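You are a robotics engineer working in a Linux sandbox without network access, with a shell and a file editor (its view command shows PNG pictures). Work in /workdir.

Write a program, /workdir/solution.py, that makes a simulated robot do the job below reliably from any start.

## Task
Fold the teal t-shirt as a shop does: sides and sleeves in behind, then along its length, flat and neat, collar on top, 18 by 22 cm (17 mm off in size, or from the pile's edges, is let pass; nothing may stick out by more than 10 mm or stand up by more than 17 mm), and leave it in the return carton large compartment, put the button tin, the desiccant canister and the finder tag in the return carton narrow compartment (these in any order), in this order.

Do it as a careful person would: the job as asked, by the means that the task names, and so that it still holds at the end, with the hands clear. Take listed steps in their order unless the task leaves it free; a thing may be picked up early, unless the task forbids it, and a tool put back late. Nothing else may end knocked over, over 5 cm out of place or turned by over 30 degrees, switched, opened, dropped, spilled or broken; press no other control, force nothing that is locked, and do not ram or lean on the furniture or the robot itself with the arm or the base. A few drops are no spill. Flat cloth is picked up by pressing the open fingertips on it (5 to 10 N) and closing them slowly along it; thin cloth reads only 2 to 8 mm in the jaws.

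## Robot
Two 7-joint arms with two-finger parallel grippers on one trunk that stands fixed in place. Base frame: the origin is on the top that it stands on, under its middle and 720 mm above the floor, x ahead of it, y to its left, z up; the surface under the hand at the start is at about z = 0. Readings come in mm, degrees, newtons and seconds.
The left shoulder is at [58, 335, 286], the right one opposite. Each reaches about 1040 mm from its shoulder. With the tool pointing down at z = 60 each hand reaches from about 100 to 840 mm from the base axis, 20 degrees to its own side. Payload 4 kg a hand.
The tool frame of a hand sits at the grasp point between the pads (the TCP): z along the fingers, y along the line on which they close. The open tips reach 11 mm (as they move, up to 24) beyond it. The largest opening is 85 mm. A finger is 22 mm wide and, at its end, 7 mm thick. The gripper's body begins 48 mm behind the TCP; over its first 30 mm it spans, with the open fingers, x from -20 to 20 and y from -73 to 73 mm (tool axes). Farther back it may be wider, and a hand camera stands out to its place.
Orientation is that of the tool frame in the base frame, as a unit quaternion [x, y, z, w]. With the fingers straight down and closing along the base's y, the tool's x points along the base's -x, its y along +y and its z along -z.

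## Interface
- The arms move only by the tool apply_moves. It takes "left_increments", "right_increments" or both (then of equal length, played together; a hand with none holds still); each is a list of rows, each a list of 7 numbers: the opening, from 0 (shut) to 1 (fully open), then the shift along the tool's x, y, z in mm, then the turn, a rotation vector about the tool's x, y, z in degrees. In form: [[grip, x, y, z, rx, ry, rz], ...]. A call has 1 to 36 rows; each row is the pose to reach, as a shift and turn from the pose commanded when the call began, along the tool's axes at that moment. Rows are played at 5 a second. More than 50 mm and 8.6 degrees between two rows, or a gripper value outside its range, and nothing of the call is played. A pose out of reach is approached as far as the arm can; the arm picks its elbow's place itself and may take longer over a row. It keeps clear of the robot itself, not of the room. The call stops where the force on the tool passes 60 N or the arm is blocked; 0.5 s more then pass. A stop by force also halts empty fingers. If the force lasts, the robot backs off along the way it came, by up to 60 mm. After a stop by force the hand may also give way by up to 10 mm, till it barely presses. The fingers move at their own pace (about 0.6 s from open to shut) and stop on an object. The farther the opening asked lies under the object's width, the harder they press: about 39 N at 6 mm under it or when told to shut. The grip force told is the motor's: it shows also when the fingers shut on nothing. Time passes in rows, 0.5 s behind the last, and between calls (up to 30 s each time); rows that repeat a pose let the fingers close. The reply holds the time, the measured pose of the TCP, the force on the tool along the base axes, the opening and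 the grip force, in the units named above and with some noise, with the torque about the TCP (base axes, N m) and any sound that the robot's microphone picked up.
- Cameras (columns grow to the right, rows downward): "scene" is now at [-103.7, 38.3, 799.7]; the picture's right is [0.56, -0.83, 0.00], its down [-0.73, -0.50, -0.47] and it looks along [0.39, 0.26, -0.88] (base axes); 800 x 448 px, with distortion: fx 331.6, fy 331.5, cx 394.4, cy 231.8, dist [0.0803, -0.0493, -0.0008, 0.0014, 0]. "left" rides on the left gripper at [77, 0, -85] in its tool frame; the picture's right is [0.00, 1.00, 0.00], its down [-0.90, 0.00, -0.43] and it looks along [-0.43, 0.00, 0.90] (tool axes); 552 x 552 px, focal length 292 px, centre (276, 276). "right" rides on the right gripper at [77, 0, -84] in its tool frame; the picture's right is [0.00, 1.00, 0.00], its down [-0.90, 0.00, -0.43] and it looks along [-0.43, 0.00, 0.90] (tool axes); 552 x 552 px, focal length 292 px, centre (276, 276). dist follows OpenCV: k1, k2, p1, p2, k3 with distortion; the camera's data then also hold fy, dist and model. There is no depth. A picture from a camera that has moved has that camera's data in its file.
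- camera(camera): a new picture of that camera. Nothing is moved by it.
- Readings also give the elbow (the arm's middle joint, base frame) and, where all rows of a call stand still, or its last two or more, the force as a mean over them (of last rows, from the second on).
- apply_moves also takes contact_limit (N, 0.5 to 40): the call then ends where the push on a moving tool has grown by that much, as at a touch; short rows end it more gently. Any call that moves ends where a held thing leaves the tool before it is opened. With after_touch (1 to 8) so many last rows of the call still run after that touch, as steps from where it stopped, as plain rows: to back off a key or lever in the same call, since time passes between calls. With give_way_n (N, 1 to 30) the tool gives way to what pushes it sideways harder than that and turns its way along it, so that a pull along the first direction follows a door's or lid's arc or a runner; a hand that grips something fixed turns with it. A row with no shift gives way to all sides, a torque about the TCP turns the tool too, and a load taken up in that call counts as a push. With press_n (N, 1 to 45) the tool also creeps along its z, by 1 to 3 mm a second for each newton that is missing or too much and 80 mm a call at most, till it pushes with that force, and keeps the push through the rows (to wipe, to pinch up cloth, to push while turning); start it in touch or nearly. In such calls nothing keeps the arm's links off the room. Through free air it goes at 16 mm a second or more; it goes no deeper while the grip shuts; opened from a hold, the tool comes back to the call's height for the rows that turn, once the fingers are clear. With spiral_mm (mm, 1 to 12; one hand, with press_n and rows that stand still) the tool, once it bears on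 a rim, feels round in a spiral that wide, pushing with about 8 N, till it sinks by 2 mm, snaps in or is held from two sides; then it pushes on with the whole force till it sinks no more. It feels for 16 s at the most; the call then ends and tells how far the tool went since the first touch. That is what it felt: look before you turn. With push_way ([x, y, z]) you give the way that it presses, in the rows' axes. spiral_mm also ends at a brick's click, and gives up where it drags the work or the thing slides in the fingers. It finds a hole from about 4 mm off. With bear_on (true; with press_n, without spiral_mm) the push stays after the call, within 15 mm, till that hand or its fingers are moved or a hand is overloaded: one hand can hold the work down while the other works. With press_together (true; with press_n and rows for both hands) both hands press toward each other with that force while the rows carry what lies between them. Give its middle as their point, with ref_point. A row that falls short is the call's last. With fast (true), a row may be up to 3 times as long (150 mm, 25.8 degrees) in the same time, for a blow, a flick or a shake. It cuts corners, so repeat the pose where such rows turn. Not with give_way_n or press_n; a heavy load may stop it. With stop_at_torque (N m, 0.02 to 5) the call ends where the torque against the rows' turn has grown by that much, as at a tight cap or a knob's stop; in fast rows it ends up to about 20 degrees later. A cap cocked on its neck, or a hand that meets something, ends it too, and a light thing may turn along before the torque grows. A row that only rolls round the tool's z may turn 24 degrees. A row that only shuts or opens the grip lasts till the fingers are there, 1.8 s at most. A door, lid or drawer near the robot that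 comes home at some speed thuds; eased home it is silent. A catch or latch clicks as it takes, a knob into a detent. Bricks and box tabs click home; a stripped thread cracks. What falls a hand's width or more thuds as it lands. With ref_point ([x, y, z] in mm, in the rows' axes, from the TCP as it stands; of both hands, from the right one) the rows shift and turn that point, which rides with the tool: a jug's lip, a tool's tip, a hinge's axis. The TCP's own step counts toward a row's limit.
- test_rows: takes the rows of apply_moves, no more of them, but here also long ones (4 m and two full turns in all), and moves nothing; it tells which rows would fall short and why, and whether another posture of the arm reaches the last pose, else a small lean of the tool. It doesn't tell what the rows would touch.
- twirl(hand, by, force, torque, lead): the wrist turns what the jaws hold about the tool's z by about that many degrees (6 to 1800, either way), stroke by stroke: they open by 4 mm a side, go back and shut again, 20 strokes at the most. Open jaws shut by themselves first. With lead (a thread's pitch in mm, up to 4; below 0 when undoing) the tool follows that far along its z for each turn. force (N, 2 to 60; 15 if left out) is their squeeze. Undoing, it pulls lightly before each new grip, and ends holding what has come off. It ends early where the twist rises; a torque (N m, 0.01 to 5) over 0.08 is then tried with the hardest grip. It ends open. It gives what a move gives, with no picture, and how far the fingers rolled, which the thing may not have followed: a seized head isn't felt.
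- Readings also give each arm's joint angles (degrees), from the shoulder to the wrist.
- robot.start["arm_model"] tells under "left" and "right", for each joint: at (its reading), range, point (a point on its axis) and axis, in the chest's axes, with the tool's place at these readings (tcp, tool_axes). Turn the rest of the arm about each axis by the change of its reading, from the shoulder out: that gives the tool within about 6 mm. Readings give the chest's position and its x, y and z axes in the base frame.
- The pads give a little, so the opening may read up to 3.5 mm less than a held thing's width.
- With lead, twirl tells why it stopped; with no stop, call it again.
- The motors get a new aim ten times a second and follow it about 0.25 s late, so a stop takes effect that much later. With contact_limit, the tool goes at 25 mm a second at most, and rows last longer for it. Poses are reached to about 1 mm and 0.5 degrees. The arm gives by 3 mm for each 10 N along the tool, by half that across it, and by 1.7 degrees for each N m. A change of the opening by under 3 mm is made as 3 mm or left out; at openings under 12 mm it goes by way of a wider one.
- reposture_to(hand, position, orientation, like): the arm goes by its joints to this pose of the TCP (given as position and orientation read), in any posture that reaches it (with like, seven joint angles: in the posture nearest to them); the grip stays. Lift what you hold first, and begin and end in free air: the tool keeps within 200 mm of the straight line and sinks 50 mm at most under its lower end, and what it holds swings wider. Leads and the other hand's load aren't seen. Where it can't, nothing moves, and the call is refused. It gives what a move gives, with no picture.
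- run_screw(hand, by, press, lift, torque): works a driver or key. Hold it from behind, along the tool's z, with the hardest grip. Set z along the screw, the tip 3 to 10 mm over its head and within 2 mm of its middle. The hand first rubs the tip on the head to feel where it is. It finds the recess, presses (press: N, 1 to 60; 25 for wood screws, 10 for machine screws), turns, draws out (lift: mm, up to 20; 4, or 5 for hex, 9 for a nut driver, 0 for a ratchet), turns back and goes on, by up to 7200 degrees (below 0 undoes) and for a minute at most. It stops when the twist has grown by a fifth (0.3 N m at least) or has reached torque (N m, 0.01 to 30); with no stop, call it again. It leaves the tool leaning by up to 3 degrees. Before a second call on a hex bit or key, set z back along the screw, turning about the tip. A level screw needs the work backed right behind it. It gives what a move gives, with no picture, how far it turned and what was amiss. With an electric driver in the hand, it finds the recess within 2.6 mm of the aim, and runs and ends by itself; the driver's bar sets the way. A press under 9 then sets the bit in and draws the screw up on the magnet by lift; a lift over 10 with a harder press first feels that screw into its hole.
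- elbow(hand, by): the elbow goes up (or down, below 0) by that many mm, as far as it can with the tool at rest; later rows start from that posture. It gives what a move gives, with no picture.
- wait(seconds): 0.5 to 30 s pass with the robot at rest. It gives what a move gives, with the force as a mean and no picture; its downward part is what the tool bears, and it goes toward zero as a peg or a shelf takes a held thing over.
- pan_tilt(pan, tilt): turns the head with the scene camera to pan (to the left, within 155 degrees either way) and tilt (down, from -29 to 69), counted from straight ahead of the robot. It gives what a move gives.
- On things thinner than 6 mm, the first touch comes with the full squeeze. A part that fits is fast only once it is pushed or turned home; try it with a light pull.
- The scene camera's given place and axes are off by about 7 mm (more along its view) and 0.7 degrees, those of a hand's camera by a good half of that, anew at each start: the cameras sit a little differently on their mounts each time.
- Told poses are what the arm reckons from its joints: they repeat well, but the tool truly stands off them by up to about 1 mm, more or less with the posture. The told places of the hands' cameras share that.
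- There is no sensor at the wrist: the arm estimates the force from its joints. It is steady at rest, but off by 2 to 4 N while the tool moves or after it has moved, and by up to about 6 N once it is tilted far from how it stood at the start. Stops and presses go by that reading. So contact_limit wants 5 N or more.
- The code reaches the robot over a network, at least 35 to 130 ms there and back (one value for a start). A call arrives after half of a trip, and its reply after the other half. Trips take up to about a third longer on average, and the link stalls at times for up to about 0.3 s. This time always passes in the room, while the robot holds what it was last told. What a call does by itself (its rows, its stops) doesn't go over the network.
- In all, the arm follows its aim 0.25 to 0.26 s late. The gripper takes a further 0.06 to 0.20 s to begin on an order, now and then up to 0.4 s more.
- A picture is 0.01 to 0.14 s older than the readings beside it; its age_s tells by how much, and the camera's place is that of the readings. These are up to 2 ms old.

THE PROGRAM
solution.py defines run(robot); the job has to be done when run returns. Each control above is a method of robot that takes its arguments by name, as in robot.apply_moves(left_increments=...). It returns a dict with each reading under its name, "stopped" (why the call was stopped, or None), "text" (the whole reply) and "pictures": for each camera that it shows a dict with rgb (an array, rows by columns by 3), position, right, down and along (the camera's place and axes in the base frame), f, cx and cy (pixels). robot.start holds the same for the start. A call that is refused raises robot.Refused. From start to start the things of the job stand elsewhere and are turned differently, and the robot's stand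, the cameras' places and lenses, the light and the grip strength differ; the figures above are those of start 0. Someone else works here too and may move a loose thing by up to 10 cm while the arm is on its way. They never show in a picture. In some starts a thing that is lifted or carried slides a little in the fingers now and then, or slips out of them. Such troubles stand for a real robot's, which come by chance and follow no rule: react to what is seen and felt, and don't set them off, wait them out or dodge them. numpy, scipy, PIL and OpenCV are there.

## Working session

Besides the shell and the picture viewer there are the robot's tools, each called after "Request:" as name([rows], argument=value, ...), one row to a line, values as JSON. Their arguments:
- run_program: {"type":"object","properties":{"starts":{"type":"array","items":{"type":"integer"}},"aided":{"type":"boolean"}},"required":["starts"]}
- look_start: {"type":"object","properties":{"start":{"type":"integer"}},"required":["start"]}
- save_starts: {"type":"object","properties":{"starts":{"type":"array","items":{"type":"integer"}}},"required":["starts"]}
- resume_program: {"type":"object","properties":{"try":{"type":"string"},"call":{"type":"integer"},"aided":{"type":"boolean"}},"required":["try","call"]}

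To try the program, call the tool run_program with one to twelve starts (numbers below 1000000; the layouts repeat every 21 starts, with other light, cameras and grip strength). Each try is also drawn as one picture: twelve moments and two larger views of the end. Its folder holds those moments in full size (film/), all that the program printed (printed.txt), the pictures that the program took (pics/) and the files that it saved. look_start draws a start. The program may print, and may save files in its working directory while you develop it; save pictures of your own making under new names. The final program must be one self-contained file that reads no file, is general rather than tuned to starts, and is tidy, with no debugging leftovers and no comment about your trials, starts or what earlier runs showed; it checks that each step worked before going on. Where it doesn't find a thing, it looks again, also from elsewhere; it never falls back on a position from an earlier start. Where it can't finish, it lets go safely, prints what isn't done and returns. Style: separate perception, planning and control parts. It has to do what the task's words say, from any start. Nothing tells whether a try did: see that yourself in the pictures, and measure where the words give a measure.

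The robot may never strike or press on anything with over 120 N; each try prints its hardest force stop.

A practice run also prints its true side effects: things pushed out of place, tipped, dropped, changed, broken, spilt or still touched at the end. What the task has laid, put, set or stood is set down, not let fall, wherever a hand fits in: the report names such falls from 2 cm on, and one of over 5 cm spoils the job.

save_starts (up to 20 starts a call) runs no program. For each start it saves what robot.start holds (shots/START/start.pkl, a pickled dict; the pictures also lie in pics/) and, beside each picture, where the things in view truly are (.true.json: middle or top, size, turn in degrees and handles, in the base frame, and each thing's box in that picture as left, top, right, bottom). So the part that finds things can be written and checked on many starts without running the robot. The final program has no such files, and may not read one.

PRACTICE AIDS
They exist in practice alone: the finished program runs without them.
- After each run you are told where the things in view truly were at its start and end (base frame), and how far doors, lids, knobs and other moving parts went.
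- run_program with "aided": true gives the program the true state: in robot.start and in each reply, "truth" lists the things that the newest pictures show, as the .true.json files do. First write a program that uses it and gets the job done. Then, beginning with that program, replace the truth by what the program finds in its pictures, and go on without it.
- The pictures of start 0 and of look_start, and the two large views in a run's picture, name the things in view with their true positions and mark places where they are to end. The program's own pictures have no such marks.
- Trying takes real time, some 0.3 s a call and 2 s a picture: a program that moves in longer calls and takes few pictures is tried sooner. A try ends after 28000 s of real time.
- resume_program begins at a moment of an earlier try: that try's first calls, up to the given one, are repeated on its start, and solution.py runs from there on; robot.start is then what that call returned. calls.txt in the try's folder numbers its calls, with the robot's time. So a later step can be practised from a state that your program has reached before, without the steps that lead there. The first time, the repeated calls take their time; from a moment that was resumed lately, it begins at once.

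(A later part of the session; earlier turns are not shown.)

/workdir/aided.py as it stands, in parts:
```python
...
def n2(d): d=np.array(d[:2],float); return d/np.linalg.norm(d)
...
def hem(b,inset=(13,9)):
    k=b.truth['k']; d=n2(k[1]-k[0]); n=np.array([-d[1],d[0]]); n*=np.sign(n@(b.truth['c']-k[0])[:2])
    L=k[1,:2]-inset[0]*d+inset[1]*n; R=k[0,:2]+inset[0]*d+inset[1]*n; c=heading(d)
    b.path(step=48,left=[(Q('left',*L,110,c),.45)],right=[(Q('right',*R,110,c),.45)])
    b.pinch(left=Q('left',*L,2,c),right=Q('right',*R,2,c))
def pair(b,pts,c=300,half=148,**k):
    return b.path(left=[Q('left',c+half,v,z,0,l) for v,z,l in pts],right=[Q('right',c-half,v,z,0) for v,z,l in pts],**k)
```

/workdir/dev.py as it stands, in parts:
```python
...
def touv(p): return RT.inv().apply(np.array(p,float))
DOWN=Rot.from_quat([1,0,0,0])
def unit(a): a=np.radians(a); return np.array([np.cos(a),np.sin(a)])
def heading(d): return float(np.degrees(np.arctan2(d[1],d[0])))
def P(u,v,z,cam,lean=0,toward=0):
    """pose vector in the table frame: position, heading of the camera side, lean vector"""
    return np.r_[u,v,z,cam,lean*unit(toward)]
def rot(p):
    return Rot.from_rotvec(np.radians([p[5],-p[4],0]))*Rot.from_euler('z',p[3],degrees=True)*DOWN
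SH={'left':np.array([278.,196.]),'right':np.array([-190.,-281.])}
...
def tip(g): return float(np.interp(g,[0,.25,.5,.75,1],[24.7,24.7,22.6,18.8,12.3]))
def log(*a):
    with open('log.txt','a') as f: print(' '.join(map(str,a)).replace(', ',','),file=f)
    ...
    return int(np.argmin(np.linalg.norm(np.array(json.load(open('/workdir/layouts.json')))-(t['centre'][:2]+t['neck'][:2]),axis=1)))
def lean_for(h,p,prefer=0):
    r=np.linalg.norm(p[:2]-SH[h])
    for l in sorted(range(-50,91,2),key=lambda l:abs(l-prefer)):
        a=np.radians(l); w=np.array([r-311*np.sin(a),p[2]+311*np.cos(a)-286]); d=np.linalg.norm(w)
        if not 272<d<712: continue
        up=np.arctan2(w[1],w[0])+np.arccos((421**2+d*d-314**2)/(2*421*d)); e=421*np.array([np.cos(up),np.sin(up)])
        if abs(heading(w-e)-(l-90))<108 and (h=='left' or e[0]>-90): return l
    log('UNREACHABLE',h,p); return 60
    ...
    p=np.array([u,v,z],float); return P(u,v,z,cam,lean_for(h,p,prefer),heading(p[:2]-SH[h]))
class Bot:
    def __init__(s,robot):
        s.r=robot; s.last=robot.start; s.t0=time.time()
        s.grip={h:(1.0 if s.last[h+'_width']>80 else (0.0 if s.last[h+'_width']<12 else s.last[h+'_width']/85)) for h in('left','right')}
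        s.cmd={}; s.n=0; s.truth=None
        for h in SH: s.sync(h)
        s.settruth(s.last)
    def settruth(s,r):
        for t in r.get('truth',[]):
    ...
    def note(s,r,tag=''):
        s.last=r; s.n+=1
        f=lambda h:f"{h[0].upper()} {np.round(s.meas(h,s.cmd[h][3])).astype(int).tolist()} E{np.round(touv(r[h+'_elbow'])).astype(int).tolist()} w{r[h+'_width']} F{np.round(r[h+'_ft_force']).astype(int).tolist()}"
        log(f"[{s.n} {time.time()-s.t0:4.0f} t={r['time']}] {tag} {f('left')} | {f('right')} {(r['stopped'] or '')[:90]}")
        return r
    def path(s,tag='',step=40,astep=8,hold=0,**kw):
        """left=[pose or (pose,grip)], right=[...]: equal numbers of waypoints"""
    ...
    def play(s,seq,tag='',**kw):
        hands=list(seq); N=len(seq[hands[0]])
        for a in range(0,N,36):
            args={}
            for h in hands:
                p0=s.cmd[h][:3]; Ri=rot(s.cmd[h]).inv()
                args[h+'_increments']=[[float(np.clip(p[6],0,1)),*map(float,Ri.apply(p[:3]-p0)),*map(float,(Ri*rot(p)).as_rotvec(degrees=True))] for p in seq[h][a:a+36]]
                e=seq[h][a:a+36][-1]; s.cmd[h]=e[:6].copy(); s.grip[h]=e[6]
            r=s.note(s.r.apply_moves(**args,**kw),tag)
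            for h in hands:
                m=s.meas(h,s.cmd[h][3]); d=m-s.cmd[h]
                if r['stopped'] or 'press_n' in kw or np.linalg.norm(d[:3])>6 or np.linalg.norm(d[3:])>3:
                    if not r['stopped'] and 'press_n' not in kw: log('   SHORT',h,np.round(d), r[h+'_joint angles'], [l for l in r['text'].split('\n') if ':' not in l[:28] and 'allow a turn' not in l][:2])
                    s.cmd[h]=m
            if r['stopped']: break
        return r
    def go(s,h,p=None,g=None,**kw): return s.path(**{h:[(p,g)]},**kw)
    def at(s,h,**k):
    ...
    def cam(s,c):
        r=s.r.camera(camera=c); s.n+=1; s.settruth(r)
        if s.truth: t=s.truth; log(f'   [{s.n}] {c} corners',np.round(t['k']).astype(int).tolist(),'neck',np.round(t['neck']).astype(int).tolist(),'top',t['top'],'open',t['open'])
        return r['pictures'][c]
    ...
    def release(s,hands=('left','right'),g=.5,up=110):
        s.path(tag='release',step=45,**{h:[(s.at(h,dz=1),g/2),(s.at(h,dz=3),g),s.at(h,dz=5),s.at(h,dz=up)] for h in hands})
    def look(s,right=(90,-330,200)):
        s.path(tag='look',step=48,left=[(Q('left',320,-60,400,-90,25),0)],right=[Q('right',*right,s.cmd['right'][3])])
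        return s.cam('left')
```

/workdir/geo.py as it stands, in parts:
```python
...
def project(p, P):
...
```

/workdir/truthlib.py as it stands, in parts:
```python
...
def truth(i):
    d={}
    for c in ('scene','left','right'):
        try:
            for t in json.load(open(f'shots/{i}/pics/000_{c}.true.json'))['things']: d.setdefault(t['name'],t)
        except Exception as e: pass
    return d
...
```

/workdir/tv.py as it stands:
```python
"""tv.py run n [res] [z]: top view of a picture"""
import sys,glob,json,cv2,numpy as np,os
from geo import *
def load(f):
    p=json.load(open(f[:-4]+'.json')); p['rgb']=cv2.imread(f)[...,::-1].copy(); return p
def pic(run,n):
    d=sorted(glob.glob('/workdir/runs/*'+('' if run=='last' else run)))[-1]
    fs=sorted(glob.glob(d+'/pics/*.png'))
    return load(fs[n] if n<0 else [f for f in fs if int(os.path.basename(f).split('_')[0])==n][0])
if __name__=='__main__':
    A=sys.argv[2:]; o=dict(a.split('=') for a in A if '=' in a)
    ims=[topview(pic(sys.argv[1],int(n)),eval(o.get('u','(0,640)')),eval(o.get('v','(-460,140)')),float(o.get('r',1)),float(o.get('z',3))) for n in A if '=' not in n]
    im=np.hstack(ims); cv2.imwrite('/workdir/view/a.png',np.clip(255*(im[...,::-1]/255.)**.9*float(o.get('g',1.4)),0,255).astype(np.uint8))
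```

```bash
cd /workdir; ls -ld --time-style=full-iso runs/010* | awk '{print $7,$9}' | sort | cut -c1-8,19-; cat runs/010_start1/log.txt | cut -c1-230 | head -24; python3 show.py 010_start1 c=3 s=400
```

```text
22:15:03 runs/010_start1
22:15:13 runs/010_start4
22:15:37 runs/010_start8
22:15:49 runs/010_start2
22:16:10 runs/010_start11
22:16:18 runs/010_start10
22:16:38 runs/010_start6
22:16:43 runs/010_start3
22:16:44 runs/010_start9
22:16:51 runs/010_start0
22:16:54 runs/010_start7
22:17:00 runs/010_start5
variant 1
[1    1 t=1.4] head L [588,349,312,135,0,0] E[323,201,704] w85.2 F[0,0,0] | R [305,-219,339,135,0,0] E[-7,-255,664] w85.2 F[0,0,0] 
[2   11 t=9.1]  L [540,80,330,-120,27,-12] E[152,326,665] w85.2 F[0,2,1] | R [350,-107,130,-36,0,0] E[64,-92,566] w42.4 F[0,0,0] 
[3   36 t=10.8] pinch L [540,80,330,-120,27,-12] E[152,326,665] w85.2 F[0,2,1] | R [351,-107,27,-36,0,0] E[97,-78,519] w42.4 F[0,0,5] 
[4  100 t=13.8] close L [540,80,330,-120,27,-12] E[152,326,665] w85.2 F[0,2,1] | R [351,-106,30,-36,0,0] E[96,-78,521] w5.6 F[1,2,5] 
[5  175 t=18.6] lift L [479,-29,190,-120,13,-15] E[265,214,706] w67.2 F[0,1,0] | R [370,-200,620,10,53,8] E[-175,-273,706] w5.2 F[0,1,-3] 
   [6] scene corners [[358,-223,228],[386,-171,241],[390,-137,400],[439,-211,389]] neck [405,-197,610] top 621.0 open 0.12
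   [7] left corners [[360,-223,228],[386,-170,241],[390,-136,400],[440,-211,389]] neck [405,-197,610] top 621.0 open 0.12
[8  236 t=23.6] catch L [362,-220,242,-120,-35,-60] E[423,41,651] w4.8 F[3,1,2] | R [370,-200,620,10,53,8] E[-175,-273,706] w5.2 F[0,1,-3] 
corner 0 length 353.81750932179733
[9  304 t=27.6] spread L [499,-19,350,-120,10,-10] E[213,243,699] w4.8 F[-2,-3,-1] | R [157,-20,350,10,0,0] E[-113,-180,688] w5.2 F[4,4,0] 
   [10] scene corners [[508,-16,326],[499,-9,364],[278,13,195],[314,-79,244]] neck [173,-16,322] top 388.0 open 0.21
[11  377 t=30.7] lay L [498,-351,34,-120,6,-13] E[421,-81,572] w4.8 F[-3,-1,0] | R [157,-349,41,10,0,0] E[44,-274,635] w5.2 F[2,5,1] 
[12  412 t=32.4] release L [500,-350,144,-120,5,-13] E[408,-28,621] w42.8 F[1,0,1] | R [155,-350,151,10,0,0] E[-47,-255,681] w43.2 F[0,2,-2] 
[13  420 t=35.5] look L [320,-61,400,-90,4,-24] E[172,350,661] w0.0 F[2,1,1] | R [90,-331,200,10,0,0] E[-148,-269,704] w43.2 F[1,2,-2] 
   [14] left corners [[516,-380,9],[496,-363,37],[281,-202,1],[327,-332,13]] neck [182,-345,29] top 54.0 open 0.34
[15  431 t=41.8]  L [458,-300,178,84,0,-6] E[391,-2,641] w29.2 F[0,1,0] | R [401,-369,134,109,1,1] E[106,-385,563] w40.0 F[-2,2,2] stopped in row 23 (right hand): the arm was blocked (hand on the other arm); the commanded
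[16  433 t=42.7] pinch L [462,-304,177,86,0,-6] E[393,-6,639] w38.0 F[3,2,1] | R [408,-368,133,111,2,0] E[109,-385,561] w40.0 F[-1,1,-2] stopped in row 2 (left hand): the arm was blocked (arm near the other arm); the commanded 
[17  437 t=45.1] close L [464,-306,172,88,0,-6] E[291,-56,626] w35.2 F[4,0,0] | R [412,-364,130,113,2,1] E[110,-385,558] w36.0 F[-2,2,-2] stopped in row 2 (left hand): the arm was blocked (arm near the other arm); the commanded 
[18  445 t=51.2] hang L [444,-399,481,0,7,-23] E[312,2,660] w0.0 F[1,0,0] | R [149,-386,480,0,0,-1] E[-138,-293,703] w0.0 F[-23,15,-16] 
   SHORT right [-3. 14. -0. -0. -0. -1.] [32.7,7.5,6.5,66.6,-0.1,106.1,18.4] ['the right upper arm leant on something,up to 17 N','hardest press of base,trunk or arm so far: 103 N']
   [19] scene corners [[516,-380,9],[496,-363,37],[281,-202,1],[327,-332,13]] neck [182,-345,29] top 54.0 open 0.34
[20  451 t=53.7]  L [449,48,33,0,-6,5] E[422,35,649] w0.0 F[0,-1,1] | R [162,38,44,-1,0,0] E[35,-111,601] w0.0 F[1,0,0] 
   SHORT right [10. -7. 12. -1. -0.  0.] [82.3,41.7,-6.1,100.5,6.3,37.9,-47.9] ['hardest press of base,trunk or arm so far: 103 N']
/workdir/runs/010_start1 6
```

View /workdir/view/a.png

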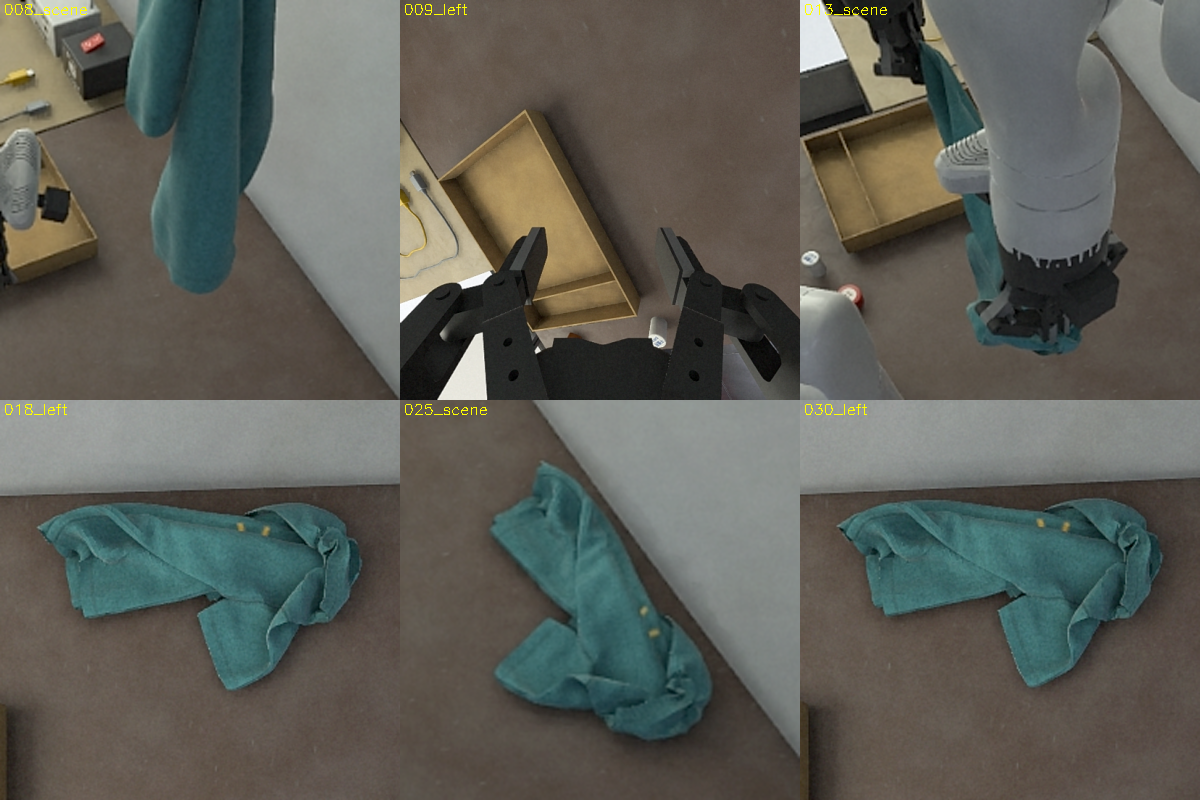

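```bash
cd /workdir; python3 - <<'E'
s=open('dev.py').read()
a=s.index('def lean_for'); b=s.index('class Bot:')
s=s[:a]+'''WALL=-448
_g=np.arange(-120,121,3.); LE=np.stack(np.meshgrid(_g,_g),-1).reshape(-1,2); LE=LE[np.hypot(*LE.T)<=120]
_R=Rot.from_rotvec(np.radians(np.c_[LE[:,1],-LE[:,0],0*LE[:,0]])).as_matrix()
def excess(h,p,cam,R):
    """how far (mm) the arm breaks its limits, for each lean"""
    M=R@(Rot.from_euler('z',cam,degrees=True)*DOWN).as_matrix(); X,Y,Z=M[...,0],M[...,1],M[...,2]
    Sh=np.r_[SH[h],286]; W=p-311*Z; w=W-Sh; d=np.linalg.norm(w,axis=-1); r=np.hypot(w[:,0],w[:,1])
    up=np.arctan2(w[:,2],r)+np.arccos(np.clip((421**2+d*d-314**2)/(2*421*d),-1,1))
    E=Sh+421*np.c_[np.cos(up)*w[:,0]/r,np.cos(up)*w[:,1]/r,np.sin(up)]
    f=W-E; bend=np.degrees(np.arccos(np.clip((f*Z).sum(1)/np.linalg.norm(f,axis=1),-1,1)))
    bad=[272-d,d-712,3*(bend-108),WALL+95-W[:,1],WALL+100-E[:,1],-290-E[:,0],85-W[:,2],150-r]
    for x,y,z in [(x,y,-48) for x in(-20,20) for y in(-70,70)]+[(x,y,-110) for x in(-42,42) for y in(-62,62)]+[(98,y,-85) for y in(-20,20)]+[(x,y,-170) for x in(-45,85) for y in(-48,48)]:
        q=p+x*X+y*Y+z*Z
        bad+=[WALL+12-q[:,1],12-q[:,2],62-np.hypot(q[:,0],q[:,1]),np.minimum(350-q[:,2],65-np.hypot(q[:,0]-276,q[:,1]-191))]
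    return np.clip(np.array(bad),0,None).sum(0)
def Q(h,u,v,z,cam,lean=0,toward=None):
    p=np.array([u,v,z],float); pref=lean*unit(heading(p[:2]-SH[h]) if toward is None else toward)
    if excess(h,p,cam,Rot.from_rotvec(np.radians([[pref[1],-pref[0],0]])).as_matrix())[0]==0: return np.r_[p,cam,pref]
    e=excess(h,p,cam,_R); i=np.argmin(e*5+np.linalg.norm(LE-pref,axis=1))
    if e[i]>2: log('UNREACHABLE',h,p,cam,round(e[i]))
    return np.r_[p,cam,LE[i]]
class Stop(Exception): pass
'''+s[b:]
s=s.replace("            if r['stopped']: break\n","            if r['stopped'] and 'contact_limit' not in kw: raise Stop(r['stopped'])\n            if r['stopped']: break\n")
s=s.replace("""[l for l in r['text'].split('\\n') if ':' not in l[:28] and 'allow a turn' not in l][:2])""",")")
s=s.replace("        return r\n    def path","        for l in r['text'].split('\\n'):\n            if ':' not in l[:28] and 'allow a turn' not in l and not l.startswith('stopped'): log('   NOTE',l[:150])\n        return r\n    def path")
s=s.replace(" E{np.round(touv(r[h+'_elbow'])).astype(int).tolist()}","")
s=s.replace("""log(f'   [{s.n}] {c} corners'""","""log(f'   [{s.n}] {c}'""")
open('dev.py','w').write(s)
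s=open('aided.py').read()
s=s[:s.index('def pair')]+'''def pair(b,pts,c=300,half=148,**k):
    return b.path(left=[Q('left',c+half,v,z,0,l,-90) for v,z,l in pts],right=[Q('right',c-half,v,z,0,l,-90) for v,z,l in pts],**k)
'''
open('aided.py','w').write(s)
E
python3 -c "
from dev import *
np.set_printoptions(precision=0,suppress=True)
for a in [('right',152,-400,480,0,35,-90),('left',448,-400,480,0,35,-90),('right',152,45,30,0),('left',448,45,30,0),('left',140,20,25,-90),('left',280,20,25,-90),('right',520,-330,25,-90),('right',230,-390,25,0),('left',370,-390,25,0),('right',620,60,30,0),('right',620,-160,250,0),('left',750,60,30,0)]: print(a,Q(*a)[4:])
"
cat > solution.py <<'E'
import sys; sys.path.insert(0,'/workdir')
from aided import *
def run(robot):
    b=Bot(robot); b.grip['left']=0
    hem(b)
    pair(b,[(-120,250,10),(-395,480,35)],step=42,hold=2,tag='hang'); b.cam('scene')
    arc=[(-395+440*np.sin(a),32+430*np.cos(a)**1.3,35*np.cos(a)) for a in np.radians([15,30,45,60,75,89.9])]
    pair(b,arc,step=45)
    b.release(); b.look()
E
cat > lg.sh <<'E'
cd /workdir; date; d=$(ls -d runs/* | tail -1); echo $d calls: $(tail -1 $d/calls.txt); cut -c1-${2:-200} $d/log.txt | tail -${1:-14}; tail -3 $d/printed.txt 2>/dev/null | cut -c1-200
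E
```

```text
('right', 152, -400, 480, 0, 35, -90) [  0. -35.]
('left', 448, -400, 480, 0, 35, -90) [  0. -35.]
('right', 152, 45, 30, 0) [0. 0.]
('left', 448, 45, 30, 0) [-6.  6.]
('left', 140, 20, 25, -90) [6. 6.]
('left', 280, 20, 25, -90) [ 0. 18.]
('right', 520, -330, 25, -90) [3. 0.]
('right', 230, -390, 25, 0) [  0. -24.]
('left', 370, -390, 25, 0) [  0. -24.]
('right', 620, 60, 30, 0) [30. 15.]
('right', 620, -160, 250, 0) [30.  0.]
('left', 750, 60, 30, 0) [ 0. -0.]
```

Request:
resume_program(try="009_start1", call=55, aided=true)

```text
start 1: the program ran to its end; ended at 129 s after 9 calls; force stops 0; side effects: none; picture: runs/011_start1/film.png
truly, at the start (base frame, mm): return carton large compartment top [518.0, 451.0, 4.0], turned -135.0 degrees; teal t-shirt middle [219.0, 156.0, 26.0], its own corners (two of the hem, then the upper outer ends) [[216.0, 138.0, 1.0], [267.0, 181.0, 1.0], [300.0, 207.0, 5.0], [156.0, 80.0, 1.0]], the middle of its top edge [333.0, 174.0, 1.0], 24% lying open; button tin middle [225.0, 462.0, 10.0], turned -16.0 degrees; return carton narrow compartment top [402.0, 566.0, 4.0], turned -135.0 degrees; desiccant canister middle [258.0, 539.0, 17.0], turned 75.0 degrees; finder tag middle [378.0, 688.0, 11.0], turned -171.0 degrees
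truly, at the end (base frame, mm): return carton large compartment top [518.0, 451.0, 4.0], turned -135.0 degrees; teal t-shirt middle [277.0, 160.0, 7.0], its own corners (two of the hem, then the upper outer ends) [[62.0, 144.0, 3.0], [278.0, 369.0, 2.0], [435.0, 224.0, 1.0], [194.0, -8.0, 1.0]], the middle of its top edge [407.0, 38.0, 2.0], 70% lying open; button tin middle [225.0, 462.0, 10.0], turned -16.0 degrees; return carton narrow compartment top [402.0, 566.0, 4.0], turned -135.0 degrees; desiccant canister middle [258.0, 539.0, 17.0], turned 75.0 degrees; finder tag middle [378.0, 688.0, 11.0], turned -171.0 degrees
```

```bash
bash /workdir/lg.sh; cd /workdir; python3 tv.py last -1 r=0.8 u='(20,580)' v='(-450,90)'
```

```text
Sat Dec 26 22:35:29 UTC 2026
runs/011_start1 calls: 64 129.1 s camera
[1    4 t=99.3]  L [434,25,110,1,-3,0] w38.4 F[0,0,0] | R [152,21,111,1,0,0] w40.0 F[2,1,0] 
[2   10 t=101.1] pinch L [437,22,27,1,-6,6] w38.8 F[1,0,6] | R [152,21,26,1,0,0] w40.0 F[1,2,0] 
[3   82 t=113.4] close L [437,22,28,1,-6,6] w2.8 F[0,0,1] | R [151,21,27,1,0,0] w3.6 F[1,1,0] 
[4  120 t=118.3] hang L [449,-394,480,0,0,-35] w2.8 F[1,0,0] | R [152,-396,480,0,0,-35] w3.6 F[0,3,-3] 
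   [5] scene [[137,-406,466],[465,-402,459],[467,-395,130],[136,-387,133]] neck [313,-441,67] top 475.0 open 0.14
[6  156 t=122.8]  L [449,45,31,0,-6,6] w2.8 F[0,0,0] | R [151,46,33,0,0,0] w3.2 F[0,2,0] 
[7  170 t=125.3] release L [449,45,142,0,-6,6] w42.8 F[1,1,0] | R [151,45,143,1,0,0] w43.2 F[1,1,-1] 
[8  175 t=129.1] look L [321,-60,400,-90,0,-21] w0.0 F[2,1,0] | R [90,-330,200,1,0,0] w43.2 F[-1,3,-2] 
   [9] left [[146,58,3],[457,64,2],[466,-149,1],[132,-143,1]] neck [315,-261,2] top 37.0 open 0.7
```

View /workdir/view/a.png

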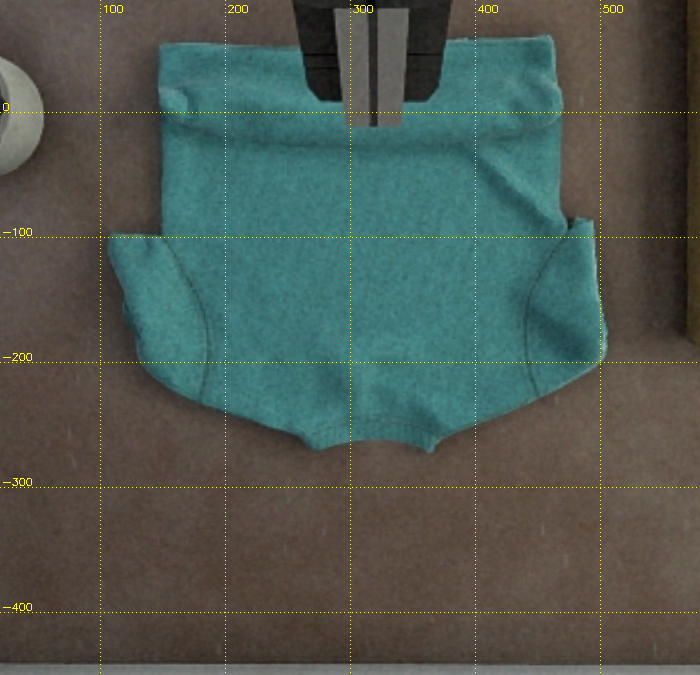

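```bash
cd /workdir; python3 - <<'E'
import cv2,numpy as np,glob
fs=sorted(glob.glob('runs/011_start1/pics/*.png'))[-2:]; print(fs)
a=cv2.imread(fs[0])[0:220,400:660]; b=cv2.imread(fs[1])[90:310,120:450]
f=lambda g:np.clip(cv2.resize(g,None,fx=2.6,fy=2.6,interpolation=cv2.INTER_CUBIC)*1.5,0,255).astype(np.uint8)
cv2.imwrite('view/a.png',np.hstack([f(a),f(b)]))
E
```

```text
['runs/011_start1/pics/082_scene.png', 'runs/011_start1/pics/087_left.png']
```

View /workdir/view/a.png

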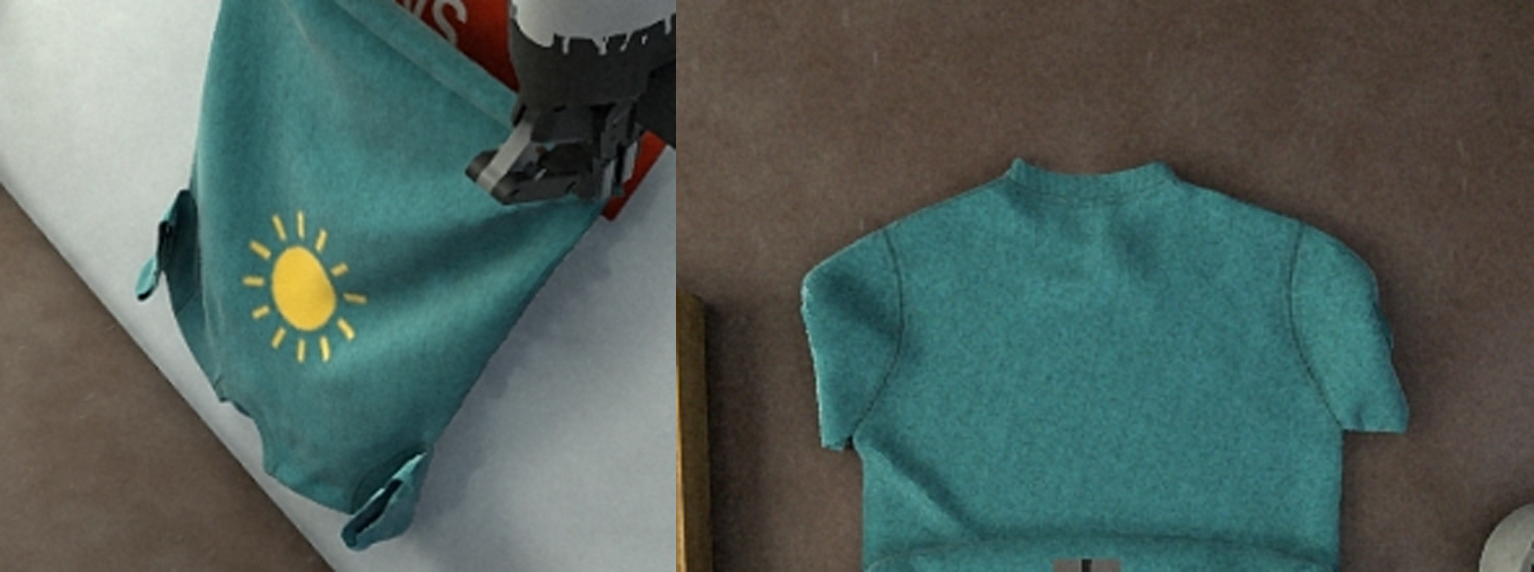

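```bash
cd /workdir; cat >> dev.py <<'E'
from geo import project
from scipy import ndimage as ndi
class Map:
    """top view of a picture, 1 mm a cell"""
    def __init__(s,pic,z=3,u=(-100,860),v=(-470,270)):
        s.u0,s.v0=u[0],v[0]; U,V=np.meshgrid(np.arange(*u),np.arange(*v))
        q=np.nan_to_num(project(pic,np.stack([(U-V)*S,(U+V)*S,0*U+z],-1)),nan=-10).astype(np.float32)
        s.rgb=cv2.remap(pic['rgb'],q[...,0],q[...,1],cv2.INTER_LINEAR)
        f=cv2.GaussianBlur(s.rgb.astype(np.float32),(0,0),1); t=((f[...,1]+f[...,2])/2-f[...,0])
        m=(t>0.2*f.mean(-1)+4)&(f[...,1]>.8*f[...,2]); lab,n=ndi.label(cv2.morphologyEx(m.astype(np.uint8),cv2.MORPH_OPEN,np.ones((3,3))))
        s.mask=ndi.binary_fill_holes(lab==1+np.argmax(np.bincount(lab.ravel())[1:]))
        r,c=np.nonzero(s.mask); s.pts=np.c_[c+s.u0,r+s.v0].astype(float)
    def row(s,v,w=4): p=s.pts[abs(s.pts[:,1]-v)<=w]; return (p[:,0].min(),p[:,0].max()) if len(p) else (np.nan,np.nan)
    def col(s,u,w=4): p=s.pts[abs(s.pts[:,0]-u)<=w]; return (p[:,1].min(),p[:,1].max()) if len(p) else (np.nan,np.nan)
def view_pose(h,u,v,H=520,cam=-90):
    p=P(0,0,0,cam,10,cam); p[:3]=np.array([u,v,H])-rot(p).apply([77,0,-85]); return p
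def look(s,at=(300,-180),H=520,right=(60,-330,220)):
    s.path(tag='look',step=48,left=[(view_pose('left',*at,H),0)],right=[Q('right',*right,s.cmd['right'][3])])
    return Map(s.cam('left'))
Bot.look=look
def finger(p,g,side):
    """TCP pose that puts the tip of the pad on this side (+1: tool y) at p's position"""
    q=p.copy(); R=rot(p); q[:3]-=R.apply([0,side*g*42.5,tip(g)]); q[2]+=11*abs(R.apply([1,0,0])[2]); return q
def edge_pinch(s,g=.45,rows=5,above=45,**T):
    """T: hand -> (pose of the inner pad's tip, inward direction); the inner finger stays while the outer one sweeps in"""
    W={};C={}
    for h,(p,n) in T.items():
        side=np.sign(rot(p).apply([0,1,0])[:2]@n); up=lambda d:p+[0,0,d,0,0,0]
        W[h]=[(finger(up(above),g,side),g),finger(up(9),g,side),finger(p,g,side)]
        x=np.r_[rot(p).apply([1,0,0])[:2],0,0,0,0]
        C[h]=[(finger(p,a,side),a) for a in np.linspace(g,0.03,rows+1)[1:]]
        C[h]+=[(C[h][-1][0]+x*.7*(-1)**i,0) for i in range(3)]
    s.path(tag='down',step=45,**W); return s.path(tag='close',**C)
Bot.edge_pinch=edge_pinch
E
python3 - <<'E'
s=open('/workdir/aided.py').read()
a=s.index('def hem'); b=s.index('def pair')
s=s[:a]+'''def hem(b,inset=(14,20)):
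    k=b.truth['k']; d=n2(k[1]-k[0]); n=np.array([-d[1],d[0]]); n*=np.sign(n@(b.truth['c']-k[0])[:2])
    L=k[1,:2]-inset[0]*d+inset[1]*n; R=k[0,:2]+inset[0]*d+inset[1]*n; c=heading(d)
    b.path(step=48,left=[(Q('left',*L,110,c),.45)],right=[(Q('right',*R,110,c),.45)])
    b.edge_pinch(left=(Q('left',*L,0,c),n),right=(Q('right',*R,0,c),n))
'''+s[b:]+'''
def report(m):
    v0,v1=m.pts[:,1].min(),m.pts[:,1].max(); u0,u1=m.pts[:,0].min(),m.pts[:,0].max()
    log('   extent u',u0,u1,'v',v0,v1,'rows',[(int(v),)+tuple(map(int,m.row(v))) for v in np.linspace(v1-15,v0+35,7)])
def side(b,m,sg,c,half=90,d=20,lift=.75,tilt=25,zend=8):
    """sg=+1: the +u side"""
    vh=m.col(c+sg*130)[1]; n=np.array([-sg,0.]); T={}; A={}
    for h,v in (('left',vh-16),('right',vh-318)):
        e=m.row(v,9)[sg>0]-sg*d; T[h]=(Q(h,e,v,0,-90 if h=='left' else 90),n); A[h]=(e,v)
    b.path(step=48,**{h:[(T[h][0]+[0,0,120,0,0,0],.45)] for h in T})
    b.edge_pinch(**T)
    W={}
    for h,(e,v) in A.items():
        f=c+sg*half; r=abs(e-f); W[h]=[]
        for a in np.radians([25,55,90,125,155,180]):
            p=Q(h,f+sg*r*np.cos(a),v,r*lift*np.sin(a)+zend*a/np.pi+2,T[h][0][3]); p[4]+=sg*tilt*a/np.pi
            W[h].append(finger(p,0,0))
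    b.path(tag='fold',step=30,**W)
    b.release(g=.35,up=80)
'''
open('/workdir/aided.py','w').write(s)
E
cat > solution.py <<'E'
import sys; sys.path.insert(0,'/workdir')
from aided import *
def run(robot):
    b=Bot(robot); b.grip['left']=0
    hem(b)
    pair(b,[(-120,250,10),(-385,470,35)],half=145,step=42,hold=2,tag='hang'); b.cam('scene')
    pair(b,[(-360,430,33),(10,50,5),(35,30,0)],half=145,step=45)
    b.release(); m=b.look(); report(m)
    c=np.mean(m.row(-100)); log('c',c)
    side(b,m,1,c); m=b.look(); report(m)
E
```

```text
(no output)
```

Request:
resume_program(try="011_start1", call=64, aided=true)

```text
start 1: the program ran to its end; ended at 175 s after 16 calls; force stops 0; side effects: none; picture: runs/012_start1/film.png
truly, at the start (base frame, mm): return carton large compartment top [518.0, 451.0, 4.0], turned -135.0 degrees; teal t-shirt middle [219.0, 156.0, 26.0], its own corners (two of the hem, then the upper outer ends) [[216.0, 138.0, 1.0], [267.0, 181.0, 1.0], [300.0, 207.0, 5.0], [156.0, 80.0, 1.0]], the middle of its top edge [333.0, 174.0, 1.0], 24% lying open; button tin middle [225.0, 462.0, 10.0], turned -16.0 degrees; return carton narrow compartment top [402.0, 566.0, 4.0], turned -135.0 degrees; desiccant canister middle [258.0, 539.0, 17.0], turned 75.0 degrees; finder tag middle [378.0, 688.0, 11.0], turned -171.0 degrees
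truly, at the end (base frame, mm): return carton large compartment top [518.0, 451.0, 4.0], turned -135.0 degrees; teal t-shirt middle [313.0, 74.0, 6.0], its own corners (two of the hem, then the upper outer ends) [[59.0, 138.0, 5.0], [196.0, 266.0, 17.0], [449.0, 49.0, 21.0], [279.0, -79.0, 1.0]], the middle of its top edge [469.0, -51.0, 2.0], 72% lying open; button tin middle [225.0, 462.0, 10.0], turned -16.0 degrees; return carton narrow compartment top [402.0, 566.0, 4.0], turned -135.0 degrees; desiccant canister middle [258.0, 539.0, 17.0], turned 75.0 degrees; finder tag middle [378.0, 688.0, 11.0], turned -171.0 degrees
truly, parts that move: power unit switch turns from -14 (shut) to 14 (open) degrees: -14 at the start, -14 to -14 on the way, -14 at the end
```

```bash
bash /workdir/lg.sh 22; cd /workdir; python3 tv.py last -2 -1 r=0.8 u='(20,580)' v='(-450,90)'
```

```text
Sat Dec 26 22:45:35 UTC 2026
runs/012_start1 calls: 80 175.3 s camera
[2   16 t=134.4] down L [447,60,27,1,-9,2] w38.8 F[1,0,6] | R [163,56,26,1,0,0] w37.6 F[0,1,6] 
[3  107 t=141.7] close L [448,43,27,1,-9,3] w2.8 F[-1,1,8] | R [164,40,27,1,0,0] w3.6 F[-1,1,5] 
[4  143 t=145.9] hang L [444,-386,471,0,0,-35] w2.8 F[1,2,1] | R [153,-385,471,0,0,-35] w3.6 F[0,0,-2] 
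   [5] scene [[133,-395,455],[461,-400,447],[479,-378,104],[129,-387,123]] neck [284,-397,49] top 463.0 open 0.13
[6  173 t=149.7]  L [446,33,30,0,-6,3] w2.8 F[1,0,0] | R [157,34,30,0,0,0] w3.6 F[1,1,0] 
[7  182 t=152.2] release L [445,34,139,0,-6,3] w42.8 F[1,1,-2] | R [156,34,139,0,0,0] w42.4 F[0,1,-2] 
[8  186 t=156.0] look L [300,-119,423,-90,0,-10] w0.0 F[0,0,0] | R [61,-330,220,0,0,0] w42.4 F[0,2,-1] 
   [9] left [[137,54,5],[461,48,2],[457,-267,1],[141,-254,1]] neck [293,-368,2] top 26.0 open 0.93
   extent u 98.0 490.0 v -380.0 54.0 rows [(39,139,458),(-25,141,460),(-89,138,460),(-153,136,459),(-217,98,483),(-281,106,488),(-345,173,436)]
c 298.5
[10  192 t=159.3]  L [441,28,119,-90,-6,6] w38.0 F[1,0,0] | R [468,-275,120,90,0,0] w39.6 F[0,2,0] 
[11  197 t=160.6] down L [464,25,25,-90,-5,6] w39.2 F[2,2,10] | R [489,-276,28,89,0,0] w39.6 F[2,1,4] 
   SHORT right [ 2. -3.  5. -1.  0. -0.] [45.7,66.7,2.3,44.6,-2.1,68.6,90.4]
[12  255 t=167.9] close L [445,25,26,-90,-6,6] w2.4 F[0,0,6] | R [473,-273,29,90,1,0] w4.0 F[3,4,9] 
[13  284 t=171.1] fold L [336,21,50,-90,13,15] w2.4 F[2,0,0] | R [302,-274,41,90,23,0] w3.6 F[0,2,-1] 
   NOTE left hand out of reach,approached as far as the arm can: row 11 (row 11: joint 1,4 at its end (1 is at the shoulder); short by 9.0 mm and 5.0 degree
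   SHORT left [ 9. -1. 15. -0. -9. -3.] [175.3,-69.9,94.0,144.5,65.8,84.1,-89.1]
   SHORT right [ 4. -1.  8.  0. -2. -0.] [45.2,37.7,0.0,121.3,-2.8,-2.4,92.9]
[14  295 t=172.9] release L [336,21,132,-90,13,15] w30.4 F[1,0,-1] | R [301,-274,120,90,23,0] w29.6 F[1,0,-2] 
[15  298 t=175.3] look L [300,-119,423,-90,0,-10] w0.0 F[0,1,0] | R [60,-331,220,90,0,0] w29.6 F[1,2,-2] 
   [16] left [[139,56,5],[327,49,17],[352,-283,21],[141,-253,1]] neck [296,-368,2] top 31.0 open 0.72
   extent u 99.0 394.0 v -380.0 57.0 rows [(42,142,392),(-22,144,393),(-87,141,392),(-151,139,391),(-216,99,388),(-280,108,388),(-345,176,386)]
```

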